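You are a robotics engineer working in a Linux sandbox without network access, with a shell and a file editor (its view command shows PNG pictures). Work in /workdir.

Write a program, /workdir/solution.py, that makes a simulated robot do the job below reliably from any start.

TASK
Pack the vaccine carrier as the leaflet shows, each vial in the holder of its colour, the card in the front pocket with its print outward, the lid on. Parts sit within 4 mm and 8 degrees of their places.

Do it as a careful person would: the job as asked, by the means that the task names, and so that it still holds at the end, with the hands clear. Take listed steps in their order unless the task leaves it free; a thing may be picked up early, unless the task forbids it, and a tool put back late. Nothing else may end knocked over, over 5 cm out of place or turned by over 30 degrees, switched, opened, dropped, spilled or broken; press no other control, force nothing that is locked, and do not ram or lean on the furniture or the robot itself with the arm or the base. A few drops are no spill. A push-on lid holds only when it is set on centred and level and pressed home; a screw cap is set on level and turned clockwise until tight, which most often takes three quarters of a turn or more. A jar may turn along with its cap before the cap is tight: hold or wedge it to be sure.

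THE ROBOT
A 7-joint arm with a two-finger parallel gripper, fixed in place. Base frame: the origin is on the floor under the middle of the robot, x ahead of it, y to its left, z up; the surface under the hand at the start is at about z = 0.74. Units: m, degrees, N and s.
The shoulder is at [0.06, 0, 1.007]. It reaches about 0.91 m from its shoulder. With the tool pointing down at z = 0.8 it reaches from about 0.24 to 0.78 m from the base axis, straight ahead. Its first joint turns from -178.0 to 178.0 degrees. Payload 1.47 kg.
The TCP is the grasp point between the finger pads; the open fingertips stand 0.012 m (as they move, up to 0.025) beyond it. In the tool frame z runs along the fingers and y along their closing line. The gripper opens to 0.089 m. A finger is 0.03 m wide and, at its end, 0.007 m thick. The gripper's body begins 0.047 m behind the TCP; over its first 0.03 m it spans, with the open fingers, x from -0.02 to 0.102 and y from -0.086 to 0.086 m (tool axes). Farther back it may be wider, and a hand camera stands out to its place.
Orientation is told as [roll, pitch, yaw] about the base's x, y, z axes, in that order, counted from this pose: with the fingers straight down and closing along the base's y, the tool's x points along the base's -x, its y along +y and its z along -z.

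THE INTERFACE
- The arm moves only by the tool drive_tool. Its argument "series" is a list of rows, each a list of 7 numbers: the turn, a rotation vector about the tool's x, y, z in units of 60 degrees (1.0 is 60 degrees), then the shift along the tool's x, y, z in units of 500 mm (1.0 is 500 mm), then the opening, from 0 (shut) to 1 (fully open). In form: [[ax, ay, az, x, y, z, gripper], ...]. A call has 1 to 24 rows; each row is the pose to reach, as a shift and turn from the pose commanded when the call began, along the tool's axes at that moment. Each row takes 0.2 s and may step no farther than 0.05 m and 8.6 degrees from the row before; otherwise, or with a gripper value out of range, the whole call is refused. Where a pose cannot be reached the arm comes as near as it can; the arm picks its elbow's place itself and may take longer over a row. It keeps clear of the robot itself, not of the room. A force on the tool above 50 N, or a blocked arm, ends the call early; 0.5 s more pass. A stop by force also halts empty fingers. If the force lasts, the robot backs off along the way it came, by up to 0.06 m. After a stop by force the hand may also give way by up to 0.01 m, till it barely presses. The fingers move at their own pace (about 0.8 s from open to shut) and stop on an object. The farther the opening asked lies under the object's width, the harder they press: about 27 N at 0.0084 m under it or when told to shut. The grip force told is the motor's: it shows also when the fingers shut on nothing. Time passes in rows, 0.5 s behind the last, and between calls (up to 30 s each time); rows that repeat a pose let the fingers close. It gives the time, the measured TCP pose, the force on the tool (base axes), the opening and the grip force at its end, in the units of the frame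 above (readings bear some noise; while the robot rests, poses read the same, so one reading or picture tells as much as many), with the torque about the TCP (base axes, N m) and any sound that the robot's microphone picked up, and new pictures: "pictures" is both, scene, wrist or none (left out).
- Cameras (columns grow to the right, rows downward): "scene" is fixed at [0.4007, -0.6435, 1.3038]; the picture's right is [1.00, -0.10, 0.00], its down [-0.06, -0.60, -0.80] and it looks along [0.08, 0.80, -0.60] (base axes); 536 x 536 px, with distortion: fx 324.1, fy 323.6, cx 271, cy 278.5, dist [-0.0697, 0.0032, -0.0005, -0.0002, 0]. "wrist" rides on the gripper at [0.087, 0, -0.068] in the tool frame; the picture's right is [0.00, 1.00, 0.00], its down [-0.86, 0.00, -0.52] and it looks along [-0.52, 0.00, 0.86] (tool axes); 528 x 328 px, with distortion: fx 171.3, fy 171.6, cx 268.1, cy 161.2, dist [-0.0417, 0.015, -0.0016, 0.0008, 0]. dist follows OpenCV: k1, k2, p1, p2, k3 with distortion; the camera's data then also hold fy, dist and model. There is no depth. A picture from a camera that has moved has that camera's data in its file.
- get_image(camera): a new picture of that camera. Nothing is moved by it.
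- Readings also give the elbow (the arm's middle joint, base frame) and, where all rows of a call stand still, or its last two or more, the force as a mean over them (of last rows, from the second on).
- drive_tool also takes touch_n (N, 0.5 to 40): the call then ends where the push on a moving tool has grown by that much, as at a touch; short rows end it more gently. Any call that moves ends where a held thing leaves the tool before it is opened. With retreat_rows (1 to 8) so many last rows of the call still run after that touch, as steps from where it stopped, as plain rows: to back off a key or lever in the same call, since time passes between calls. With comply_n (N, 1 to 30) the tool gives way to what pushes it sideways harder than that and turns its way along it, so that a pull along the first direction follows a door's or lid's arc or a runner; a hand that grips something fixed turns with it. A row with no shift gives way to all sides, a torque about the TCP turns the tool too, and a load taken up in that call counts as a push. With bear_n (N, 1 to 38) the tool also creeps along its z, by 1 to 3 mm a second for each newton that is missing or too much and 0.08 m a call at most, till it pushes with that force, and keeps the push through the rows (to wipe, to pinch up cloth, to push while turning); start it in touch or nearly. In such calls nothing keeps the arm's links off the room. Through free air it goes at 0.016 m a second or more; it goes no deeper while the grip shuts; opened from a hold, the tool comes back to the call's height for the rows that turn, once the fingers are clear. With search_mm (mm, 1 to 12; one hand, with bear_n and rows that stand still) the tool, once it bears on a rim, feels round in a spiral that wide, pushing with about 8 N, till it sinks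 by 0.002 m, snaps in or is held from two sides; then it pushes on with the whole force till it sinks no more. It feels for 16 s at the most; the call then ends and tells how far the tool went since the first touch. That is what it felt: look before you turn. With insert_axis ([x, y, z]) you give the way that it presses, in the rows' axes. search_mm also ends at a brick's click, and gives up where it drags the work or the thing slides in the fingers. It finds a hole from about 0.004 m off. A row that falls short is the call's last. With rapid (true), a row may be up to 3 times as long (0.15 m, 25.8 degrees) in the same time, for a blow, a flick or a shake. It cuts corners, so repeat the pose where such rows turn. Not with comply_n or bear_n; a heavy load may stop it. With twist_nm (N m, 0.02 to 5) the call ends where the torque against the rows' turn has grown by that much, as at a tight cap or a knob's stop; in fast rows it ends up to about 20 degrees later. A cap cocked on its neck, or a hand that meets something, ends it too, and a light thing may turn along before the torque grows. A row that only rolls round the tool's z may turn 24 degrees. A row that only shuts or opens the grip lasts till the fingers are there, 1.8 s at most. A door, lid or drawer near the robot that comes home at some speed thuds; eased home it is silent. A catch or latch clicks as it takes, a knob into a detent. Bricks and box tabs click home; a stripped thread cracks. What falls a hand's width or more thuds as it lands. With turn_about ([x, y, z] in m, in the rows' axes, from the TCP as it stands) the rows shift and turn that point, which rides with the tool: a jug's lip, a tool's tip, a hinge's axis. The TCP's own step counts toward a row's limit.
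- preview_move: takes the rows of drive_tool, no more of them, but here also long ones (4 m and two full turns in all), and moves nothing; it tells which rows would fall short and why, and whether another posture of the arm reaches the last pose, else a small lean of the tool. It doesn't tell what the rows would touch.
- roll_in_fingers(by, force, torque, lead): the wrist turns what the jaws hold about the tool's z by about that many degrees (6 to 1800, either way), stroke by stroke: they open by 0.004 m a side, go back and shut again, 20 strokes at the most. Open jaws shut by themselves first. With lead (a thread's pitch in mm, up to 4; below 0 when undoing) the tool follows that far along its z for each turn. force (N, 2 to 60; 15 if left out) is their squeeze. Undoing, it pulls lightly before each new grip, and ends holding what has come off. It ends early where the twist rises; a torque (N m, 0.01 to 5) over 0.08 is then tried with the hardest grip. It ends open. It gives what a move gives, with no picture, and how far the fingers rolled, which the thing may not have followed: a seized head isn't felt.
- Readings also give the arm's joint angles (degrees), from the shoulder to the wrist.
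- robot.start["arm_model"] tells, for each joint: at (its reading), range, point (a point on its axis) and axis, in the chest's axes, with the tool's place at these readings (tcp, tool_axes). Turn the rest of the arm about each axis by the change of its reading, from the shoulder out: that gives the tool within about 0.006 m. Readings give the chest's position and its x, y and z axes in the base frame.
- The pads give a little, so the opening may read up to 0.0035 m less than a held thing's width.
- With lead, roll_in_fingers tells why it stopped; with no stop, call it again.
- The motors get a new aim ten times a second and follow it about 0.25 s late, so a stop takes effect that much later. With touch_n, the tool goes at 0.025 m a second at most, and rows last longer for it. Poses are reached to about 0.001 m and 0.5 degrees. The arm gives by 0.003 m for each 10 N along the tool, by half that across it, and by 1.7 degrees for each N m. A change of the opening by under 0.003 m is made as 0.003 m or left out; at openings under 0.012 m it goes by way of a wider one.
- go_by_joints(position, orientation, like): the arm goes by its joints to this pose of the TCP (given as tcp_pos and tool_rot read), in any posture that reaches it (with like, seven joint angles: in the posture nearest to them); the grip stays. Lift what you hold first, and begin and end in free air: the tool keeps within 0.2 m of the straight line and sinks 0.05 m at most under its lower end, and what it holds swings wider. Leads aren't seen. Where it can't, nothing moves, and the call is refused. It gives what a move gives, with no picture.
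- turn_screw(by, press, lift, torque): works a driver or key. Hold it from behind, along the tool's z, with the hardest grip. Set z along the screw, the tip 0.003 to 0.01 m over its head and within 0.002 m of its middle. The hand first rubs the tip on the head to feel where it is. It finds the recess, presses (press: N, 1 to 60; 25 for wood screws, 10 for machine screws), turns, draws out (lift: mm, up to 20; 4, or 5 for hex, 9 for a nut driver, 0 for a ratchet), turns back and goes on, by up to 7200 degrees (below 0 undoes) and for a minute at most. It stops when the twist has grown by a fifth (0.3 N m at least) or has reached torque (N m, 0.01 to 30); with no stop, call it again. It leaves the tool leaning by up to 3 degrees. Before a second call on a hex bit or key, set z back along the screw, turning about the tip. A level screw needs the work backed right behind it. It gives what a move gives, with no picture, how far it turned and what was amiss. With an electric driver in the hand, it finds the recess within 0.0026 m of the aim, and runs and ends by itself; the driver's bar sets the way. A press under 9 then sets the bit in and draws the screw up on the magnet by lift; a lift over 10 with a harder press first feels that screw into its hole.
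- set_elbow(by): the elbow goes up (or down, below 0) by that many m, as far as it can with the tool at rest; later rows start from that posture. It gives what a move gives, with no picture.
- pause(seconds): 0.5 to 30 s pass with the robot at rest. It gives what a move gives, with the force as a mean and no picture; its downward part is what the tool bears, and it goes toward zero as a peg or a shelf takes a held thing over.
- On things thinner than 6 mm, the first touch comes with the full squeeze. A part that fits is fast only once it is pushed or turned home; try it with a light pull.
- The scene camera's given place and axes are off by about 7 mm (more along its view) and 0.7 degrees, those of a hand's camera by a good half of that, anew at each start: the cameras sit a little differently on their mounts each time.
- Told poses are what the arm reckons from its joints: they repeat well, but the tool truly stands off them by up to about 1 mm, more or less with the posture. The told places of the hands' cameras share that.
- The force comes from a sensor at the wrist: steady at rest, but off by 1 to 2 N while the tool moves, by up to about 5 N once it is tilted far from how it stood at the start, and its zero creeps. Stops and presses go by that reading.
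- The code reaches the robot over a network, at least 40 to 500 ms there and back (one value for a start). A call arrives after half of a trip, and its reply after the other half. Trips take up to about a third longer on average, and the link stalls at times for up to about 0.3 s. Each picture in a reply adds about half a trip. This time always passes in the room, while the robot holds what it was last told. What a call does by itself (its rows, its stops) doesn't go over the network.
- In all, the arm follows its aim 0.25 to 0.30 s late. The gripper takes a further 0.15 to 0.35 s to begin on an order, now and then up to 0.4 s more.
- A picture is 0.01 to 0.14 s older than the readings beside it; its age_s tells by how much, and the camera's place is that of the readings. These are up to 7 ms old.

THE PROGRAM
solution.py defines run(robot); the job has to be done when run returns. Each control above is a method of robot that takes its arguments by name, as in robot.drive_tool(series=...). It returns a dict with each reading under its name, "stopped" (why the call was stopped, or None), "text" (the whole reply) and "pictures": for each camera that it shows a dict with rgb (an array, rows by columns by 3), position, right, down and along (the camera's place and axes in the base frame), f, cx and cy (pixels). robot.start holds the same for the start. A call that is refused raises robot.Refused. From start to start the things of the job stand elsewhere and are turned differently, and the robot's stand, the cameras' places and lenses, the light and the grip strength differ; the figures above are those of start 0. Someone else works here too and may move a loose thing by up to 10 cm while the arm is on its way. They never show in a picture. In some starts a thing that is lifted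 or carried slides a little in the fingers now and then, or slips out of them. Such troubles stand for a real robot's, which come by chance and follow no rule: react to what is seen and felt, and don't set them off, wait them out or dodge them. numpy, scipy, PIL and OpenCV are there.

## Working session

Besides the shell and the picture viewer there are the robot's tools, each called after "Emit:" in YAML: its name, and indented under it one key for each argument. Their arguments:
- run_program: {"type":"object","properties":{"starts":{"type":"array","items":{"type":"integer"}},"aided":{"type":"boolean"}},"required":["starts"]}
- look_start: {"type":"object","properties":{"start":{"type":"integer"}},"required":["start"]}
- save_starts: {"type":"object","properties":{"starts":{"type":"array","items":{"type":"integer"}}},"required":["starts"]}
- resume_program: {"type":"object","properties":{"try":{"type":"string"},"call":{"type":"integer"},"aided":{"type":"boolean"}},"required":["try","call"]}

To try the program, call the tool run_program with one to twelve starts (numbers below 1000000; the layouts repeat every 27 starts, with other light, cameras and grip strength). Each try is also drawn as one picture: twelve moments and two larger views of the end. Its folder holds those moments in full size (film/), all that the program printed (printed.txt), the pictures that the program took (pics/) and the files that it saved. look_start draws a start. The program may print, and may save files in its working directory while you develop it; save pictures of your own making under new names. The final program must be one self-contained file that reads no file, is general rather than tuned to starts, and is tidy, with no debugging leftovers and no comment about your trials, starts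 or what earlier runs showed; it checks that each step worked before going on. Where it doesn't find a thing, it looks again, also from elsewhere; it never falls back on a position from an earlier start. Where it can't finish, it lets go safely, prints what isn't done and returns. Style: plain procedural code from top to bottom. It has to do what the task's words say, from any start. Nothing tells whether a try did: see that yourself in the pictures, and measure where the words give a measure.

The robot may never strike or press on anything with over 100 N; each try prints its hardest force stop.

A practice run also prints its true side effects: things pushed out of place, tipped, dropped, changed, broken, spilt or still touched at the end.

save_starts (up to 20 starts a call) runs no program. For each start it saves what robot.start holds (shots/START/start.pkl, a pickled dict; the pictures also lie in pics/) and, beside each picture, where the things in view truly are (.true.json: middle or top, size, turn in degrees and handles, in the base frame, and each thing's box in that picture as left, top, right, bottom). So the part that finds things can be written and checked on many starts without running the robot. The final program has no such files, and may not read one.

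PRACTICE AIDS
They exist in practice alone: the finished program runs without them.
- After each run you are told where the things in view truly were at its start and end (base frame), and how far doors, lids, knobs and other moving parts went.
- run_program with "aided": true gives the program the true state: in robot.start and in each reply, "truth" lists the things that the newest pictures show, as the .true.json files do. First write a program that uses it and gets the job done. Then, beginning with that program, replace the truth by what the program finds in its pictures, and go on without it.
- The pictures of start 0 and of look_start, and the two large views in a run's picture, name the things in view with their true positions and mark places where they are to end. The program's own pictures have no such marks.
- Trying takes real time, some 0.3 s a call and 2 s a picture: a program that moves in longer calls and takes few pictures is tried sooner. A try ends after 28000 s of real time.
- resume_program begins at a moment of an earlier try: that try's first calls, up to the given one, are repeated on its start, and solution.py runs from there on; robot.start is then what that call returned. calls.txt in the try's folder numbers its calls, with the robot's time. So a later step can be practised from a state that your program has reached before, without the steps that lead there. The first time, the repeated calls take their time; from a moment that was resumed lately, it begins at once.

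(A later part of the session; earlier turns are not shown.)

```bash
cd /workdir && wc -l src/* && cat build.sh && cat src/a_models.py src/c_motion.py
```

```text
  293 src/a_models.py
  206 src/b_vision.py
  136 src/c_motion.py
  143 src/d_find.py
   78 src/e_plan.py
  187 src/f_handle.py
  104 src/z_run.py
 1147 total
#!/bin/bash
# ./build.sh clean -> final; ./build.sh -> with logging; ./build.sh exp.py -> with logging and an experiment
cd /workdir
cat src/[a-z]_*.py > solution.py
if [ "$1" != clean ]; then cat tail.py $1 >> solution.py; fi
python3 -c "import ast;ast.parse(open('/workdir/solution.py').read())" && wc -l solution.py
"""Packs the vaccine carrier in the order of its leaflet.

Every thing has a small model: boxes for clearance and hiding, edges and colour
spots for finding it in the wrist camera's pictures. Lengths are in m and angles in
degrees. A thing's frame lies in the middle of its underside, y along its length.
"""
import cv2
import numpy as np
from numpy.linalg import inv, norm
from scipy.spatial.transform import Rotation

STATE = {}


# ---------------------------------------------------------------- frames and boxes

DOWN = np.diag([-1.0, 1.0, -1.0, 1.0])


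def frame(x=0.0, y=0.0, z=0.0, yaw=0.0, pitch=0.0, roll=0.0):
    pose = np.eye(4)
    pose[:3, :3] = Rotation.from_euler('xyz', [roll, pitch, yaw], degrees=True).as_matrix()
    pose[:3, 3] = x, y, z
    return pose


def nudge(step):
    """The frame of a shift and a rotation vector (radians)."""
    pose = frame(*step[:3])
    pose[:3, :3] = Rotation.from_rotvec(step[3:6]).as_matrix()
    return pose


def apply(pose, points):
    return np.asarray(points) @ pose[:3, :3].T + pose[:3, 3]


def yaw_of(pose):
    return np.degrees(np.arctan2(pose[1, 0], pose[0, 0]))


def tilt_of(pose):
    return np.degrees(np.arccos(min(1.0, pose[2, 2])))


def wrap(angle, period=360):
    return (angle + period / 2) % period - period / 2


def unit(vectors):
    return vectors / np.maximum(norm(vectors, axis=-1, keepdims=True), 1e-12)


def box(x0, x1, y0, y1, z0, z1):
    """One box as five rows: middle, half sizes and three axes."""
    low, high = np.array([x0, y0, z0]), np.array([x1, y1, z1])
    return np.array([[(low + high) / 2, abs(high - low) / 2, *np.eye(3)]])


def block(half_x, half_y, z0, z1):
    return box(-half_x, half_x, -half_y, half_y, z0, z1)


def moved(boxes, pose):
    result = boxes.copy()
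    result[:, 0] = apply(pose, boxes[:, 0])
    result[:, 2:] = boxes[:, 2:] @ pose[:3, :3].T
    return result


def around(boxes, times):
    return np.concatenate([moved(boxes, frame(yaw=360 * k / times)) for k in range(times)])


def lowest(boxes):
    return (boxes[:, 0, 2] - (abs(boxes[:, 2:, 2]) * boxes[:, 1]).sum(1)).min()


def gap(first, second):
    """The least clearance between two sets of boxes, below zero where they overlap."""
    apart = first[:, None, 0] - second[None, :, 0]
    spans = norm(first[:, 1], axis=1)[:, None] + norm(second[:, 1], axis=1)
    i, j = np.nonzero(norm(apart, axis=2) < spans + 0.02)
    a, b = first[i], second[j]
    crossed = np.cross(a[:, 2:, None], b[:, None, 2:]).reshape(-1, 9, 3)
    axes = unit(np.concatenate([a[:, 2:], b[:, 2:], crossed], axis=1))
    room = abs(np.einsum('nki,ni->nk', axes, apart[i, j]))
    for boxes in a, b:
        room -= np.einsum('nkj,nj->nk', abs(axes @ boxes[:, 2:].transpose(0, 2, 1)), boxes[:, 1])
    return np.where(room == 0, -1, room).max(1).min(initial=0.02)


def hidden(eye, points, boxes, grow, own=False):
    """Which points the boxes hide from the eye; a thing's own box never hides what lies on it."""
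    start = np.einsum('mij,mj->mi', boxes[:, 2:], eye - boxes[:, 0])
    ray = np.einsum('mij,nj->nmi', boxes[:, 2:], points - eye) + 1e-12
    near = (-np.sign(ray) * (boxes[:, 1] + grow) - start) / ray
    far = (np.sign(ray) * (boxes[:, 1] + grow) - start) / ray
    enter, leave = near.max(2), far.min(2)
    hit = (enter < leave) & (enter > 0) & (enter < 1)
    return (hit & (leave < 1) if own else hit).any(1)


# ---------------------------------------------------------------- the hand

def tip_length(width):
    """How far the fingertips stand beyond the TCP at this opening."""
    return np.sqrt(0.055 ** 2 - (width / 2 - 0.0088) ** 2) - 0.030


def hand_boxes(width):
    pad, tip = width / 2, tip_length(width)
    finger = np.concatenate([
        box(-0.0155, 0.0155, pad, pad + 0.007, tip - 0.012, tip),
        box(-0.0155, 0.0155, pad, pad + 0.014, tip - 0.036, tip - 0.012),
        box(-0.012, 0.012, pad, pad + 0.024, tip - 0.050, tip - 0.036),
        box(-0.012, 0.012, pad - 0.002, pad + 0.034, tip - 0.068, tip - 0.050),
        box(-0.008, 0.008, pad - 0.01, 0.052 + 0.41 * width, -0.075, tip - 0.064)])
    return np.concatenate([
        around(finger, 2), block(0.027, 0.054, -0.10, -0.047), block(0.045, 0.054, -0.26, -0.10),
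        box(0.075, 0.114, -0.016, 0.016, -0.097, -0.059), box(-0.06, -0.03, -0.02, 0.02, -0.12, -0.075)])


# ---------------------------------------------------------------- models of the things

LIGHT, RED, GREEN, BLUE = np.array([[0.3, 0.59, 0.11], [1, 0, 0], [0, 1, 0], [0, 0, 1]])
TINT = {'green': GREEN - RED, 'orange': RED - BLUE, 'blue': BLUE - RED, 'red': RED - GREEN,
        'yellow': (RED + GREEN) / 2 - BLUE}
HUES = {'green': (135, 32, 0.22), 'orange': (25, 15, 0.45), 'yellow': (51, 12, 0.3),
        'blue': (220, 20, 0.45), 'red': (356, 16, 0.35)}
ALWAYS, FAR, NEAR = 0, 1, -1
POINT, ALONG, INWARD, FACING, CHANNEL = (slice(k, k + 3) for k in range(0, 15, 3))
CONTRAST, EITHER, GROUP = 15, 16, 17


def edge(points, along, inward, channel, contrast, facing=(0, 0, 0), either=False):
    """Edge samples: brighter in the channel on the inward side (or on either side), and
    only to be used from where `facing` points."""
    rows = np.zeros((len(points), 18))
    rows[:, POINT], rows[:, ALONG], rows[:, INWARD] = points, along, inward
    rows[:, FACING], rows[:, CHANNEL] = facing, channel
    rows[:, CONTRAST], rows[:, EITHER] = contrast, either
    return rows


def line(start, end, count, inward, channel, contrast, facing=(0, 0, 0), either=False):
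    points = np.linspace(start, end, 2 * count + 1)[1::2]
    return edge(points, unit(np.subtract(end, start)), inward, channel, contrast, facing, either)


def outline(half_x, half_y, z, counts, channel, contrast, side=ALWAYS, either=False, at=(0, 0)):
    """A level rectangle; side tells whether only its far or its near edges count."""
    rows, middle = [], np.array([*at, z])
    for out, count in zip(np.array([[0, 1, 0], [1, 0, 0], [0, -1, 0], [-1, 0, 0]]), counts * 2):
        centre = middle + out * [half_x, half_y, 0]
        span = 0.85 * out[[1, 0, 2]] * [half_x, half_y, 0]
        rows.append(line(centre - span, centre + span, count, -out, channel, contrast, -side * out, either))
    return np.vstack(rows)


def ring(radius, z, channel, contrast, side, rise=0.0, either=False):
    """A level circle; rise (1 or -1) tells that its colour lies above or below it."""
    angles = np.arange(20) * np.pi / 10
    out = np.stack([np.cos(angles), np.sin(angles), 0 * angles], axis=1)
    inward = (-rise * out + [0, 0, rise]) if rise else -out
    return edge(radius * out + [0, 0, z], np.cross([0, 0, 1], out), inward, channel, contrast, -side * out, either)


def spots(colour, xs, ys, z):
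    return [(x, y, z, colour) for x in xs for y in ys]


def model(boxes, edges, marks, period):
    """period is the least turn about z that leaves the thing looking the same (0: round)."""
    for group, rows in enumerate(edges):
        rows[:, GROUP] = group
    return {'boxes': np.concatenate(boxes), 'edges': np.vstack(edges), 'period': period,
            'spots': np.array([mark[:3] for mark in marks]), 'colours': [mark[3] for mark in marks]}


RIM, POSTS, RAILS, PLATFORM = 0.1475, 0.100, 0.054, 0.044
BAYS = {'green': -0.036, 'orange': 0.036}
CELLS = (-0.0465, -0.0155, 0.0155, 0.0465)


def carrier_model(empty):
    """The carrier with the labels on its floor, or by its rim alone."""
    sides = [box(0.1025, 0.125, -0.125, 0.125, 0, RIM), box(0.0685, 0.1025, 0.0685, 0.1025, 0, 0.132),
             box(0.0585, 0.0685, 0.0585, 0.0685, 0, POSTS)]
    rails = [box(0.0115, 0.0175, -0.056, 0.056, 0, RAILS), box(0.0545, 0.0595, -0.056, 0.056, 0, RAILS),
             box(-0.056, 0.056, 0.065, 0.069, 0, RAILS)]
    boxes = [around(np.concatenate(sides), 4), around(np.concatenate(rails), 2),
             block(0.0685, 0.0685, 0, PLATFORM), box(-0.132, -0.125, -0.033, 0.033, 0.048, 0.110)]
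    edges = [outline(0.1102, 0.1102, RIM, (18, 18), RED, 60), outline(0.1023, 0.1023, RIM, (12, 12), -LIGHT, 25)]
    marks = spots('blue', (-0.118, 0.118), (-0.09, 0, 0.09), RIM) + spots('blue', (-0.09, 0, 0.09), (-0.118, 0.118), RIM)
    if not empty:
        return model(boxes, edges, marks, 90)
    edges += [outline(0.016, 0.060, PLATFORM, (3, 8), -RED, 40, at=(BAYS['green'], 0)),
              outline(0.0157, 0.0597, PLATFORM, (3, 8), -BLUE, 40, at=(BAYS['orange'], 0))]
    for colour, x in BAYS.items():
        marks += spots(colour, (x - 0.012, x + 0.012), (-0.055, 0.055), PLATFORM)
    return model(boxes, edges, marks, 360)


def holder_model(colour):
    lit = GREEN if colour == 'green' else RED
    cells = np.vstack([outline(0.0121, 0.0121, 0.0275, (3, 3), -lit, 25, at=(0, y)) for y in CELLS])
    edges = [cells, outline(0.0167, 0.063, 0.0277, (4, 12), TINT[colour], 35, FAR)]
    marks = spots(colour, (-0.0145, 0.0145), CELLS, 0.028) + spots(colour, (0,), (-0.031, 0, 0.031), 0.028)
    return model([block(0.017, 0.063, 0, 0.028)], edges, marks, 180)


def vial_model(colour):
    edges = [ring(0.0085, 0.047, TINT[colour], 35, FAR), ring(0.0085, 0.045, TINT[colour], 35, NEAR, 1),
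             ring(0.011, 0.028, -BLUE, 14, NEAR, -1), ring(0.011, 0.0212, -BLUE, 14, NEAR, 1),
             ring(0.011, 0.003, LIGHT, 15, NEAR, 1, either=True)]
    marks = spots(colour, (-0.004, 0, 0.004), (-0.004, 0, 0.004), 0.047)
    return model([block(0.011, 0.011, 0, 0.036), block(0.0085, 0.0085, 0.036, 0.047)], edges, marks, 0)


def pack_model():
    edges = [ring(0.0106, 0.1093, TINT['blue'], 35, FAR), outline(0.014, 0.0658, 0.0848, (4, 12), LIGHT, 20),
             outline(0.0145, 0.066, 0.004, (4, 12), LIGHT, 15, NEAR, either=True)]
    marks = spots('blue', (-0.005, 0, 0.005), (-0.005, 0, 0.005), 0.110)
    marks += spots('plain', (-0.008, 0.008), (-0.055, -0.04, 0.04, 0.055), 0.085)
    return model([block(0.015, 0.0665, 0, 0.087), block(0.011, 0.011, 0.087, 0.110)], edges, marks, 180)


def thermometer_model():
    edges = [outline(0.0058, 0.019, 0.05, (3, 8), -TINT['yellow'], 30),
             outline(0.009, 0.025, 0.049, (4, 10), TINT['yellow'], 35, FAR),
             outline(0.008, 0.024, 0.001, (4, 10), TINT['yellow'], 25, NEAR)]
    marks = spots('yellow', (-0.005, 0, 0.005), (-0.022, 0.022), 0.05) + spots('plain', (0,), (-0.012, 0, 0.012), 0.05)
    return model([block(0.009, 0.025, 0, 0.05)], edges, marks, 180)


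def cover_model():
    edges = [outline(0.0663, 0.0663, 0.0125, (12, 12), LIGHT, 12, either=True),
             outline(0.0086, 0.0293, 0.030, (4, 12), LIGHT, 12, either=True)]
    marks = spots('plain', (-0.05, -0.03, 0.03, 0.05), (-0.05, 0, 0.05), 0.013)
    return model([block(0.0665, 0.0665, 0, 0.013), block(0.009, 0.030, 0.013, 0.031)], edges, marks, 180)


def card_model():
    front = (-1, 0, 0)
    band = [line((-0.001, -0.025, z), (-0.001, 0.025, z), 10, (rise, 0, rise), TINT['red'], 35, front)
            for z, rise in ((0.087, 1), (0.109, -1))]
    sides = [line((x, y, 0.032), (x, y, 0.108), 12, (0, -y, 0), LIGHT, 20, (x, 0, 0), either=True)
             for x in (-0.001, 0.001) for y in (-0.0275, 0.0275)]
    top = line((0, -0.025, 0.110), (0, 0.025, 0.110), 10, (1, 0, -1), LIGHT, 20, (1, 0, 0), either=True)
    marks = [mark for z in (0.091, 0.106) for mark in spots('red', (-0.001,), (-0.022, -0.008, 0.008, 0.022), z)]
    marks += spots('plain', (-0.001,), (-0.02, 0, 0.02), 0.07)
    return model([block(0.001, 0.0275, 0, 0.110)], [np.vstack(band), np.vstack(sides), top], marks, 360)


def lid_model():
    edges = [outline(0.1247, 0.1247, 0.028, (14, 14), LIGHT, 25), outline(0.0085, 0.054, 0.063, (3, 14), TINT['blue'], 35, FAR),
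             outline(0.0073, 0.040, 0.052, (0, 12), TINT['blue'], 25, NEAR)]
    marks = spots('blue', (0,), np.linspace(-0.045, 0.045, 7), 0.065)
    marks += spots('plain', (-0.1, -0.05, 0.05, 0.1), (-0.1, 0.1), 0.030)
    return model([block(0.125, 0.125, 0.009, 0.030), block(0.101, 0.101, 0, 0.009), block(0.0085, 0.055, 0.030, 0.065)],
                 edges, marks, 180)


MODELS = {'empty carrier': carrier_model(True), 'carrier': carrier_model(False), 'lid': lid_model(), 'pack': pack_model(),
          'green holder': holder_model('green'), 'orange holder': holder_model('orange'),
          'green vial': vial_model('green'), 'orange vial': vial_model('orange'),
          'thermometer': thermometer_model(), 'card': card_model(), 'cover': cover_model()}
COUNTS = {'lid': 1, 'pack': 4, 'green holder': 1, 'orange holder': 1, 'green vial': 4, 'orange vial': 4,
          'thermometer': 1, 'card': 1, 'cover': 1}


def boxes_of(things):
    return np.concatenate([np.zeros((0, 5, 3))] + [moved(MODELS[t['kind']]['boxes'], t['pose']) for t in things])


def others(thing):
    return [other for other in STATE['things'] if other is not thing]


def family(thing):
    return thing['kind'].split()[-1]


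def height_of(thing):
    boxes = MODELS[thing['kind']]['boxes']
    return (boxes[:, 0, 2] + boxes[:, 1, 2]).max()


def top_of(thing):
    return apply(thing['pose'], [0, 0, height_of(thing)])


# ---------------------------------------------------------------- moving the arm

REACH, FOLDED, FULL_OPENING = 0.638, 0.22, 0.0897
HOME, PLAIN_POSTURE = (0.42, 0.08, 1.08, -168), [12, -15, 0, 110, 0, 80, 0]


def note(reply):
    STATE['reply'] = reply
    STATE['tool'] = frame(*reply['tcp_pos'], *reply['tool_rot'][::-1]) @ DOWN
    if STATE['held']:
        STATE['held']['pose'] = STATE['tool'] @ STATE['held']['hold']
    return reply


def stretch(tool):
    """How far this tool pose stretches the arm, from the shoulder to the wrist."""
    wrist = tool[:3, 3] - 0.247 * tool[:3, 2] - STATE['shoulder']
    along = wrist @ tool[:3, 2]
    return np.hypot(along, norm(wrist - along * tool[:3, 2]) - 0.076)


def within_reach(tool):
    while stretch(tool) > REACH + 0.002 and tool[0, 3] > 0.2:
        tool = frame(x=-0.001) @ tool
    return tool


def outward(point):
    """The heading over this point that leaves the last joint in the middle of its range."""
    return 180 + np.degrees(np.arctan2(point[1], point[0] - STATE['shoulder'][0]))


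def coordinates(tool, last_joint=0.0):
    """Place, heading, pitch and roll; the heading is counted the way the last joint can turn."""
    roll, pitch, heading = Rotation.from_matrix((tool @ DOWN)[:3, :3]).as_euler('xyz', degrees=True)
    middle = outward(tool[:3, 3]) - last_joint
    return np.array([*tool[:3, 3], middle + wrap(heading - middle), pitch, roll])


def drive(poses, **options):
    """Runs the poses as rows. Tells whether a touch ended them; a slip or any other stop is raised."""
    rows = []
    for pose in poses:
        step = inv(STATE['tool']) @ pose
        turn = Rotation.from_matrix(step[:3, :3]).as_rotvec(degrees=True)
        rows.append([float(value) for value in (*turn / 60, *step[:3, 3] / 0.5, STATE['opening'] / FULL_OPENING)])
    reply = note(STATE['robot'].drive_tool(series=rows, **options))
    stop, held = reply['stopped'] or '', STATE['held']
    if held and reply['width'] < STATE['opening'] + 0.4 * (held['width'] - STATE['opening']):
        STATE['held'] = None
        forget(held)
        raise RuntimeError(f"the {held['kind']} slipped out of the fingers")
    if stop and 'as was asked' not in stop and 'left the tool' not in stop:
        STATE['headroom'] = min(STATE['headroom'] + 0.02, 0.065)
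        raise RuntimeError('the arm was stopped on its way')
    return 'as was asked' in stop


def glide(goal, pace=0.04, **options):
    """Moves along a straight line, pace m a row at the most. Tells whether a touch ended the move."""
    for _ in range(12):
        start = coordinates(STATE['tool'], STATE['reply']['joint angles'][6])
        change = coordinates(goal) - start
        count = max(norm(change[:3]) / pace, (abs(change[3]) + norm(change[4:])) / 7.5, 1)
        shares = np.linspace(0, 1, int(np.ceil(count)) + 1)[1:]
        if pace > 0.01 and count > 1:
            shares = np.cumsum(np.hstack([0.3, 0.7, np.ones(len(shares) - 1), 0.7, 0.3]))
            shares /= shares[-1]
        poses = [within_reach(frame(*(start + share * change)) @ DOWN) for share in shares[:22]]
        if drive(poses + poses[-1:] * 2, **options):
            return True
        if STATE['reply']['stopped']:
            continue
        if norm(STATE['tool'][:3, 3] - poses[-1][:3, 3]) > 0.008:
            break
        if len(shares) <= 22:
            return False
    STATE['awkward'] = True
    raise RuntimeError('the arm fell short of its goal')


def set_opening(width):
    STATE['opening'] = float(np.clip(width, 0, FULL_OPENING))
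    drive([STATE['tool']] * 3)
    return STATE['reply']['width']


def raised(tool, height):
    return frame(z=height) @ tool


def overhead(tool):
    """The tool pose, raised till the hand and its load pass over everything on the table."""
    boxes = hand_boxes(STATE['opening'])
    held, headroom = STATE['held'], STATE['headroom']
    if held:
        boxes = np.concatenate([boxes, moved(MODELS[held['kind']]['boxes'], held['hold'])])
        headroom += 0.002 * abs(held['grip']['roll'])
    top = max([STATE['table'] + RIM] + [-lowest(moved(boxes_of([thing]), DOWN)) for thing in others(held)])
    return raised(tool, max(0.0, top + headroom - lowest(moved(boxes, tool))))


def rise(pace=0.04):
    above = overhead(STATE['tool'])
    if above[2, 3] > STATE['tool'][2, 3] + 0.002:
        glide(above, pace)


def travel(goal):
    """Goes up, across and down to a pose."""
    rise()
    glide(overhead(goal))
    if overhead(goal)[2, 3] > goal[2, 3] + 0.001:
        glide(goal)


def go_home():
    """Takes the empty hand from free air to high above the table, with the arm in its plain posture."""
    STATE['awkward'] = False
    note(STATE['robot'].go_by_joints(position=list(HOME[:3]), orientation=[0, 0, HOME[3]], like=PLAIN_POSTURE))


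def look():
    picture = STATE['robot'].get_image(camera='wrist')['pictures']['wrist']
    return make_view(picture, STATE['tool'], STATE['reply']['width'])


def watch(point, distance, heading, pitch, roll=0.0):
    """Takes a picture with the point in the clear part of the wrist camera's view."""
    back = frame(*(np.array([0.26, 0, -0.966]) * distance - STATE['camera']))
    while pitch > 0 and stretch(frame(*point, heading, pitch, roll) @ DOWN @ back) < FOLDED:
        pitch -= 3
    travel(frame(*point, heading, pitch, roll) @ DOWN @ back)
    return look()
```

```bash
cd /workdir && cat src/e_plan.py src/f_handle.py
```

```text
# ---------------------------------------------------------------- choosing a grasp

IMPOSSIBLE = 100
PITCHES = (0, 5, 10, 15, 20, 25)
LEADS = {'holder': 0.060, 'vial': 0.060, 'thermometer': 0.060, 'pack': 0.120, 'cover': 0.040, 'card': 0.050, 'lid': 0.030}


def grasp(width, point, heading, pitch, roll=0, cost=0.0):
    """A way to hold a thing: the tool's pose in its frame, with the fingertips' middle at the point."""
    tool = frame(*point, heading, pitch, roll) @ DOWN @ frame(z=-tip_length(width))
    return {'tool': tool, 'width': width, 'roll': roll, 'cost': cost + abs(pitch - 8) / 15 + abs(roll) / 3}


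def grasps_for(name):
    def dip(pitch):
        return 0.0155 * np.sin(np.radians(abs(pitch)))

    if name == 'holder':
        return [grasp(0.034, (0, 0, 0.0135 + dip(p)), h, p) for h in (90, 270) for p in PITCHES]
    if name == 'vial':
        return [grasp(0.017, (0, 0, 0.039), h, p) for h in range(30, 331, 30) for p in PITCHES]
    if name == 'thermometer':
        return [grasp(0.018 if h % 180 else 0.050, (0, 0, 0.05 - depth), h, p, cost=(0.016 - depth) * 200)
                for h in (0, 90, 180, 270) for p in (-10, *PITCHES) for depth in (0.011, 0.016)]
    if name == 'pack':
        return [grasp(0.022, (x, 0, 0.095), h, p, cost=abs(x) * 200)
                for h in (0, 180) for p in (-10, -5, *PITCHES, 30) for x in (-0.006, -0.003, 0, 0.003, 0.006)]
    if name == 'cover':
        return [grasp(0.060, (0, 0, 0.016 + dip(p)), h, p) for h in (0, 180) for p in (-10, *PITCHES)]
    if name == 'card':
        return [grasp(0.002, (0, 0, 0.098 + dip(p)), h, p, cost=p / 8) for h in (90, 270) for p in (0, 5, 10, 15)]
    return [grasp(0.017, (0, 0, 0.046), h, p, r) for h in (90, 270) for p in (*PITCHES, 30) for r in range(-30, 31, 5)]


def approach_opening(choice):
    return max(choice['width'] + 0.014, 0.02)


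def release_opening(choice):
    return max(choice['width'] + 0.006, 0.013)


def effort(tool, opening, lift, obstacles):
    """How awkward a tool pose is: tight, stretched or twisted. lift is how far it must rise straight."""
    twist = abs(coordinates(tool)[3] - outward(tool[:3, 3]))
    reach = max(stretch(tool), stretch(raised(tool, lift)))
    if twist > 140 or reach > REACH or stretch(tool) < FOLDED:
        return IMPOSSIBLE * 10
    room = gap(moved(hand_boxes(opening), tool), obstacles)
    return IMPOSSIBLE * (room < 0) + 1000 * max(0, 0.005 - room) + 100 * max(0, reach - 0.615) + (twist / 100) ** 2


def choose(thing, place):
    """The grasp, and the way to sit in its place, that suit both the picking and the placing best."""
    obstacles, base = boxes_of(others(thing)), place['base']['pose']
    best, least = None, IMPOSSIBLE
    options = [(choice['cost'] + effort(thing['pose'] @ choice['tool'], approach_opening(choice), LEADS[family(thing)], obstacles),
                choice) for choice in grasps_for(family(thing))]
    for picking, choice in sorted(options, key=lambda option: option[0]):
        for seat, cost in place['seats']:
            if picking + cost < least:
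                lift = STATE['table'] + RIM + 0.012 - (base @ seat)[2, 3]
                tool = raised(base @ seat @ choice['tool'], place['drop'])
                total = picking + cost + effort(tool, release_opening(choice), lift, obstacles)
                if total < least:
                    best, least = dict(choice, seat=seat, effort=total), total
    return best


def place_in(base, x, y, z, yaws, entry, leans=(0,), drop=0.0, detour=()):
    """A place in the frame of a thing of the base kind. entry is the height at which its guides begin, and detour lists the
    shifts along x and heights that lead there. A part may be let go leaning, or as much as drop above its seat."""
    pivot = frame(z=0.005)
    seats = [(frame(x, y, z) @ pivot @ frame(pitch=lean) @ inv(pivot) @ frame(yaw=yaw), abs(lean) * 0.4)
             for yaw in yaws for lean in leans]
    return {'base': base, 'pose': frame(x, y, z, yaws[0]), 'seats': seats, 'entry': entry, 'drop': drop, 'detour': detour}


# ---------------------------------------------------------------- picking

def refit(thing, views, shift=0.004, height=0.002):
    """Updates a standing thing's pose from the pictures. Tells whether it is still seen there."""
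    result = measure(thing, views, shift, height)
    if merit(result) > 0.45:
        thing['pose'] = result['pose']
    return merit(result) > 0.45


def lose(thing, why):
    forget(thing)
    raise RuntimeError(f"the {thing['kind']} {why}")


def sidestep(thing, distance):
    """The shift that lets the camera see a card's face rather than its edge."""
    return -distance * thing['pose'][:3, 0] * (thing['kind'] == 'card')


def likely_holds(thing):
    """Poses that a held thing may have come to: slid down, twisted on its round cap, or turned square by the pads."""
    pose = thing['pose']
    poses = [pose]
    if thing['kind'] == 'pack':
        poses += [pose @ frame(yaw=twist) for twist in (-12, -6, 6, 12)]
    if thing['kind'] == 'lid':
        closing = STATE['tool'][:3, 1] @ pose[:3, :3]
        yaw, pitch = np.degrees([np.arctan(closing[1] / closing[0]), -np.arcsin(closing[2] * np.sign(closing[0]))])
        poses += [pose @ frame(z=0.058, yaw=yaw, pitch=share * pitch) @ frame(z=-0.058) for share in (0, 0.33, 0.67, 1)]
    return [raised(pose, -slide) for slide in (0, 0.005, 0.01) for pose in poses]


def measure_hold(thing, view):
    """Notes how a broad thing has slid or turned in the fingers. Tells whether it has."""
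    kind, squash = thing['kind'], np.eye(4)
    if kind == 'cover':  # The foam narrows as a whole, as much as its tab does between the pads.
        squash[1, 1] = STATE['reply']['width'] / thing['grip']['width']
    freedom = {'lid': (0.003, 0.002, 0.004, 4, 5, 1.5), 'pack': (0.002, 0.0003, 0.004, 0.7, 1, 5)}
    result = best_fit(kind, [pose @ squash for pose in likely_holds(thing)], [view], boxes_of(others(thing)),
                      freedom.get(kind, (0.003, 0.0005, 0.004, 0.7, 5, 1.5)), view['tool'] @ frame(z=0.015))
    pose, points, needed = result['pose'] @ inv(squash), MODELS[kind]['edges'][:, POINT], 0.7
    if kind == 'pack':  # Its rounded edges show no more than its twist.
        pose, needed = thing['pose'] @ frame(yaw=yaw_of(inv(thing['pose']) @ pose)), 0.45
    if merit(result) < needed or abs(apply(pose, points) - apply(thing['pose'], points)).max() < 0.002:
        return False
    thing['pose'], thing['hold'] = pose, inv(view['tool']) @ pose
    return True


def pick(thing):
    """Looks at the thing from afar and from close by, grips it and lifts it clear."""
    grip = thing['grip']
    views = [watch(top_of(thing) + sidestep(thing, 0.10), 0.22, *coordinates(thing['pose'] @ grip['tool'])[3:])]
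    review(views[0], top_of(thing))
    if not refit(thing, views):
        lose(thing, 'is not where it was')
    set_opening(approach_opening(grip))
    travel(frame(*sidestep(thing, 0.05)) @ raised(thing['pose'] @ grip['tool'], 0.035))
    views.append(look())
    if merit(measure(thing, views[1:])) < 0.35 or not refit(thing, views):
        lose(thing, 'is not where it was')
    glide(raised(thing['pose'] @ grip['tool'], 0.022))
    if glide(thing['pose'] @ grip['tool'], 0.003, touch_n=4):
        lose(thing, 'cannot be reached: the fingers met something')
    width = set_opening(grip['width'] - (0.004 if thing['kind'] == 'cover' else 0.012))
    if width < STATE['opening'] + 0.0003 or not -0.004 < width - grip['width'] < 0.003 + abs(grip['roll']) / 5000:
        set_opening(approach_opening(grip))
        lose(thing, 'is not between the fingers as it should be')
    hold = inv(STATE['tool']) @ thing['pose']
    pinch = apply(hold @ grip['tool'], [0, 0, tip_length(grip['width'])])
    thing.update(hold=frame(y=-pinch[1]) @ hold, origin=thing['pose'], width=width)
    STATE['held'] = thing
    rise(0.015)


# ---------------------------------------------------------------- placing

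SHIFTS = ((0, 0), (0, 0), (0.0015, 0), (-0.0015, 0), (0, 0.0015), (0, -0.0015))
# How a part may lie when it has missed its seat, as shifts and turns about its middle.
MISSES = ((0, 0, 0), (0, 0, 0.009), (0.007, 0, 0, 0, -4), (-0.007, 0, 0, 0, 4), (0, 0.007, 0, 0, 0, 4), (0, -0.007, 0, 0, 0, -4))


def over(thing, place, height, shift=(0, 0)):
    """The tool pose that holds the thing over its seat, its underside at this height above the table."""
    seat = place['base']['pose'] @ frame(*shift) @ thing['grip']['seat']
    return raised(seat, STATE['table'] + height - seat[2, 3]) @ inv(thing['hold'])


def line_up(thing, place):
    """Brings the held thing to just above its place, measuring the carrier and the hold on the way."""
    for height in (0.014 + 0.003 * abs(thing['grip']['roll']), 0.014, 0.014, 0.014):
        travel(over(thing, place, RIM + height))
        view = look()
        slid = family(thing) in ('holder', 'pack', 'cover', 'lid') and measure_hold(thing, view)
        if track_carrier(view) and not slid and height == 0.014:
            break
    glide(over(thing, place, RIM + 0.014), 0.02)
    if place['entry'] < RIM:
        glide(over(thing, place, place['entry'] + 0.014), 0.02)
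    if family(thing) == 'vial':
        refit(place['base'], [look()], 0.001, 0.0003)


def lower(thing, place, shift):
    """Lowers the held thing by touch. Tells whether it came down to its seat."""
    floor = (place['base']['pose'] @ thing['grip']['seat'])[2, 3] - STATE['table']
    way = [(shift[0] + aside, height, 0.002) for aside, height in place['detour']]
    way += [(shift[0], floor + 0.008, 0.003), (shift[0], floor + (place['drop'] or -0.005), 0.001)]
    glide(over(thing, place, place['entry'] + 0.014, (way[0][0], shift[1])), 0.01)
    for x, height, pace in way:
        if glide(over(thing, place, height, (x, shift[1])), pace, touch_n=3.5):
            break
    return thing['pose'][2, 3] - STATE['table'] - floor < np.clip(place['entry'] - floor - 0.003, 0.005, 0.012)


def let_go(thing, pose):
    STATE['held'] = None
    thing['pose'] = pose
    set_opening(release_opening(thing['grip']))
    glide(raised(STATE['tool'], 0.025), 0.01)
    rise()


def put(thing, place):
    """Sets the held thing in its place; where it catches on an edge, it is tried a little to the side."""
    for shift in SHIFTS:
        line_up(thing, place)
        if lower(thing, place, shift):
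            return let_go(thing, place['base']['pose'] @ place['pose'])
        glide(raised(STATE['tool'], 0.012), 0.01)
    raise RuntimeError(f"the {thing['kind']} does not go into its place")


def put_back(thing):
    """Sets the held thing down, by touch, where it was taken from."""
    for x, y in SHIFTS:
        tool = thing['origin'] @ frame(x / 2, y / 2) @ inv(thing['hold'])
        travel(overhead(tool))
        if not glide(raised(tool, 0.01), 0.004, touch_n=4):
            glide(raised(tool, -0.008), 0.001, touch_n=3)
        if STATE['tool'][2, 3] < tool[2, 3] + 0.01:
            break
    let_go(thing, thing['origin'])


def seated(thing, place):
    """Tells whether the pictures show the thing in its place. A thing seen beside it keeps the pose that it is seen in."""
    kind, views = thing['kind'], []
    for turn in None, -80, 80:
        thing['pose'] = place['base']['pose'] @ place['pose']
        if turn or kind == 'card':
            point = top_of(thing) + sidestep(thing, 0.12)
            views.append(watch(point, 0.17, outward(point) + (turn or 100), 10))
        else:
            views.append(look())
        if not track_carrier(views[-1]):
            views = [look()]
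        wanted = place['base']['pose'] @ place['pose']
        middle = wanted @ frame(z=height_of(thing) / 2)
        poses = [middle @ frame(*miss) @ inv(middle) @ wanted for miss in MISSES]
        freedom = (0.003, 0.003, 0.002, 1.5, 1.5, 2 if MODELS[kind]['period'] else 0)
        result = best_fit(kind, poses, views, boxes_of(others(thing)), freedom, middle)
        error = inv(middle) @ result['pose'] @ inv(wanted) @ middle
        clear = merit(result) > (0.75 if kind == 'cover' and turn is None else 0.5)
        if clear and abs(error[:3, 3]).max() < 0.004 and max(tilt_of(error), abs(yaw_of(error))) < 7:
            thing['pose'] = wanted
            if family(thing) == 'holder':
                refit(thing, views, 0.002, 0.0003)
            return True
    thing['pose'] = result['pose']
    if merit(result) < 0.45:
        forget(thing)
    return False


def press(lid):
    """Pushes the lid home with the shut fingers on the middle of its handle."""
    set_opening(0)
    tool = lid['pose'] @ grasp(0, (0, 0, height_of(lid)), 270, 0)['tool']
    travel(raised(tool, 0.012))
    if not glide(raised(tool, -0.008), 0.001, touch_n=3):
        raise RuntimeError("the lid's handle is not under the fingers")
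    drive([STATE['tool']] * 15, bear_n=36, comply_n=3)
    drive([raised(STATE['tool'], 0.005 * row) for row in range(1, 11)])
```

```bash
cd /workdir && cat src/z_run.py src/d_find.py
```

```text
# ---------------------------------------------------------------- the job

ATTEMPTS = 7
PACK_SLOTS = ((-0.0855, 0, 0), (0, -0.0855, 90), (0, 0.0855, 90), (0.0855, 0, 0))


def leaflet_steps():
    """What goes where, in the leaflet's order. The lid comes down a little to the back, clear of the card."""
    steps = [(colour + ' holder', place_in('carrier', BAYS[colour], 0, PLATFORM, (0, 180), RAILS, range(-6, 7)))
             for colour in ('orange', 'green')]
    steps += [(colour + ' vial', place_in(colour + ' holder', 0, y, 0.004, range(0, 360, 30), PLATFORM + 0.028))
              for colour in ('orange', 'green') for y in CELLS]
    steps += [('thermometer', place_in('carrier', 0, 0, PLATFORM, (0, 180), RAILS))]
    steps += [('pack', place_in('carrier', x, y, 0.020, (yaw, yaw + 180), RIM)) for x, y, yaw in PACK_SLOTS]
    return steps + [
        ('cover', place_in('carrier', 0, 0, POSTS, (0, 180), 0.132, drop=0.001)),
        ('card', place_in('carrier', -0.1285, 0, 0.053, (0,), RIM, leans=(-1,), drop=0.002)),
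        ('lid', place_in('carrier', 0, 0, RIM - 0.009, (0, 180), RIM, detour=((0.004, RIM + 0.0035), (0.0005, RIM + 0.0035))))]


def loose(kind):
    return [thing for thing in STATE['things'] if thing['kind'] == kind and not thing['packed']]


def fallen_in(kind, place):
    """The part, if it was lost right above its place and is now seen in it."""
    wanted = place['base']['pose'] @ place['pose']
    if missing(kind) and any(norm(point[:2] - wanted[:2, 3]) < 0.01 for point in STATE['last places']):
        thing = {'kind': kind, 'pose': wanted, 'packed': False}
        STATE['things'].append(thing)
        if seated(thing, place):
            return thing
    return None


def next_part(kind, place):
    """The nearest loose part of the kind that the hand can take to the place."""
    if STATE['last places'] or not loose(kind):
        survey()
    for thing in sorted(loose(kind), key=lambda thing: thing['pose'][0 if kind == 'pack' else 1, 3]):
        thing['grip'] = choose(thing, place)
        if thing['grip']:
            return thing
    raise RuntimeError(f'there is no room to grip the {kind}' if loose(kind) else f'no {kind} is to be seen')


def pack(kind, place):
    """Puts one part of the kind in its place and checks that it is there."""
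    place = dict(place, base=next(thing for thing in STATE['things'] if thing['kind'] == place['base']))
    thing = fallen_in(kind, place)
    if not thing:
        thing = next_part(kind, place)
        if kind == 'lid':  # The held lid hides the carrier.
            track_carrier(watch(top_of(place['base']), 0.2, 270, 20))
        pick(thing)
        put(thing, place)
    there = seated(thing, place)
    if there and kind == 'lid':
        press(thing)
        there = seated(thing, place)
    if not there:
        raise RuntimeError(f'the {kind} is not seen in its place')
    thing['packed'] = True


def free_hand():
    """Gets the hand empty and clear of everything."""
    if STATE['held']:
        put_back(STATE['held'])
    if STATE['reply']['width'] > STATE['opening'] + 0.001:
        set_opening(STATE['reply']['width'] + 0.008)
    rise()
    if STATE['awkward']:
        go_home()


def persist(step, *arguments):
    """Runs a step, starting over with a free hand after each setback. Tells whether it worked."""
    for _ in range(ATTEMPTS):
        try:
            free_hand()
            step(*arguments)
            return True
        except (RuntimeError, STATE['robot'].Refused) as setback:
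            print(f'Setback: {setback}.')
    return False


def begin(robot):
    STATE.update(robot=robot, things=[], held=None, mount=np.eye(4), table=0.74, opening=FULL_OPENING, headroom=0.025,
                 awkward=True, shoulder=np.add(robot.start['chest position'], robot.start['arm_model']['point'][1]))
    STATE['last places'] = []
    note(robot.start)
    STATE['camera'] = apply(inv(STATE['tool']), robot.start['pictures']['wrist']['position'])


def run(robot):
    begin(robot)
    steps = leaflet_steps()
    if persist(find_carrier) and persist(survey):
        while steps and persist(pack, *steps[0]):
            steps.pop(0)
    persist(travel, frame(*HOME) @ DOWN)
    print('Not done: ' + ', '.join(kind for kind, _ in steps) + '.' if steps else 'The carrier is packed.')
# ---------------------------------------------------------------- finding the things

TRAY = 0.004
CALIBRATION_VIEWS = ((-115, 5, 0.27), (-65, 28, 0.20), (15, 0, 0.23), (65, 28, 0.20), (115, 8, 0.26))
# Viewpoints as shifts along x and y, a turn from the outward heading, and a pitch.
AROUND = ((0, 0, 0, 20), (-0.12, 0, -70, 10), (0, 0, 80, 10))
STATIONS = (((-0.24, -0.36, -55, 10), (-0.02, -0.30, 0, 20), (-0.15, 0.38, 0, 20), (0.02, 0.28, 0, 25)),
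            ((0.05, -0.42, 0, 35), (-0.22, -0.48, -30, 5), (-0.20, -0.12, 80, 10), (-0.20, 0.18, 60, 10), (-0.10, 0.52, 0, 25)))


def standing(kind, shift=0.008, height=0.004):
    """The freedom of a thing that stands upright."""
    return shift, shift, height, 0, 0, 600 * shift if MODELS[kind]['period'] else 0


def measure(thing, views, shift=0.004, height=0.002):
    """Fits a known, standing thing to the pictures anew."""
    return fit(thing['kind'], thing['pose'], views, boxes_of(others(thing)), standing(thing['kind'], shift, height))


def search(kind, views, middle, radius, known, count=1):
    """The best fits of a kind near a place that do not stand in a known thing or in each other."""
    rest, results, chosen = boxes_of(known), [], []
    floor = STATE['table'] + (0 if 'carrier' in kind or kind == 'lid' else TRAY)
    for view in views:
        for pose in guesses(kind, view, middle, radius, floor, count + 1 + COUNTS.get(kind, 1)):
            if gap(moved(MODELS[kind]['boxes'], pose), rest) > -0.008:
                results.append(fit(kind, pose, views, rest, standing(kind), spans=(4, 2.5, 1.5)))
        chosen = []
        for result in sorted(results, key=merit, reverse=True):
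            boxes = moved(MODELS[kind]['boxes'], result['pose'])
            sound = (merit(result) > 0.45 and result['colour'] > 0.2 and abs(result['pose'][2, 3] - floor) < 0.01
                     and result['seen'] > 0.3 * len(MODELS[kind]['edges']))
            if sound and len(chosen) < count and gap(boxes, boxes_of(chosen)) > -0.004:
                chosen.append(dict(result, kind=kind, packed=False))
        if len(chosen) == count and merit(chosen[-1]) > 0.8:
            break
    return chosen


def spot_carrier(kind, places):
    """Looks at one place after the other till the carrier is seen; gives its pose and the picture."""
    for x, y in places:
        point = np.array([x, y, STATE['table']])
        view = watch(point, 0.45, outward(point), 22)
        for result in search(kind, [view], point, 0.25, [STATE['held']] if STATE['held'] else []):
            return result['pose'], view
    raise RuntimeError('the carrier is not to be seen')


def find_carrier():
    """Finds the carrier and, on it, the table's height and how the wrist camera sits on its mount."""
    pose, view = spot_carrier('empty carrier', ((0.60, 0.12), (0.55, -0.15), (0.50, 0.38)))
    point = apply(pose, [0, 0, RIM])
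    views = [view] + [watch(point, distance, outward(point) + turn, pitch) for turn, pitch, distance in CALIBRATION_VIEWS]
    for spans in (6, 4, 3), (2, 1.5):
        result = fit('empty carrier', pose, views, boxes_of([]), standing('carrier'), spans=spans, calibrate=True)
        pose = result['pose']
    if merit(result) < 0.7:
        STATE['mount'] = np.eye(4)
        raise RuntimeError('the pictures of the carrier do not agree')
    STATE['table'] = pose[2, 3]
    STATE['carrier'] = {'kind': 'carrier', 'pose': pose, 'packed': True}
    STATE['things'] = [STATE['carrier']]


def shift_carrier(pose):
    """Notes that the carrier, with all that is in it, stands at this pose."""
    turn = yaw_of(pose) - yaw_of(STATE['carrier']['pose'])
    change = pose @ frame(yaw=wrap(turn, 90) - turn) @ inv(STATE['carrier']['pose'])
    for thing in STATE['things']:
        if thing['packed']:
            thing['pose'] = change @ thing['pose']


def track_carrier(view):
    """Updates the carrier's pose from a picture, and looks for it anew if the picture shows that it is gone.

    Tells whether it stood where it was thought to."""
    carrier = STATE['carrier']
    result = measure(carrier, [view], 0.002, 0.0001)
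    if result['seen'] < 20:
        return True
    if merit(result) > 0.6:
        shift = norm((result['pose'] - carrier['pose'])[:2, 3])
        shift_carrier(result['pose'])
        return shift < 0.002
    x, y = carrier['pose'][:2, 3]
    pose, view = spot_carrier('carrier', ((x, y), (x - 0.05, y - 0.15), (x - 0.05, y + 0.15)))
    point = apply(pose, [0, 0, RIM])
    views = [view] + [watch(point, 0.26, outward(point) + turn, 15) for turn in (-70, 70)]
    load = boxes_of([STATE['held']] if STATE['held'] else [])
    shift_carrier(fit('carrier', pose, views, load, standing('carrier'))['pose'])
    return False


def missing(kind):
    return COUNTS[kind] - sum(thing['kind'] == kind for thing in STATE['things'])


def forget(thing):
    """Strikes a thing from the known ones and notes where it was last thought to be."""
    STATE['things'] = others(thing)
    STATE['last places'].append(thing['pose'][:3, 3])


def review(view, point):
    """Checks the loose things near a point that the picture shows well; raises if any of them is gone."""
    gone = []
    for thing in STATE['things']:
        if not thing['packed'] and norm(thing['pose'][:2, 3] - point[:2]) < 0.2:
            result = measure(thing, [view])
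            if result['seen'] > 0.3 * len(MODELS[thing['kind']]['edges']) and merit(result) < 0.25:
                gone.append(thing)
    for thing in gone:
        forget(thing)
    if gone:
        raise RuntimeError(f"the {gone[0]['kind']} is no longer where it was")


def views_from(stations, middle, distance):
    points = [np.array([middle[0] + x, middle[1] + y, STATE['table'] + 0.04]) for x, y, _, _ in stations]
    return [watch(point, distance, outward(point) + turn, pitch) for point, (_, _, turn, pitch) in zip(points, stations)]


def survey():
    """Looks for the missing parts: around where they were last seen, then over the whole table."""
    while STATE['last places']:
        point = STATE['last places'].pop()
        views = views_from(AROUND, point, 0.26) if any(map(missing, COUNTS)) else []
        for kind in filter(missing, COUNTS):
            STATE['things'] += search(kind, views, point, 0.15, STATE['things'], missing(kind))
    middle, views = STATE['carrier']['pose'][:3, 3], []
    for stations in STATIONS:
        if any(map(missing, COUNTS)):
            views += views_from(stations, middle, 0.33)
        for side in -0.28, 0.30:
            near = sorted(views, key=lambda view: abs(view['told'][1, 3] - middle[1] - side))
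            near = [view for view in near if abs(view['told'][1, 3] - middle[1] - side) < 0.36]
            for kind in filter(missing, COUNTS):
                STATE['things'] += search(kind, near, middle + [-0.05, side, 0], 0.31, STATE['things'], missing(kind))
```

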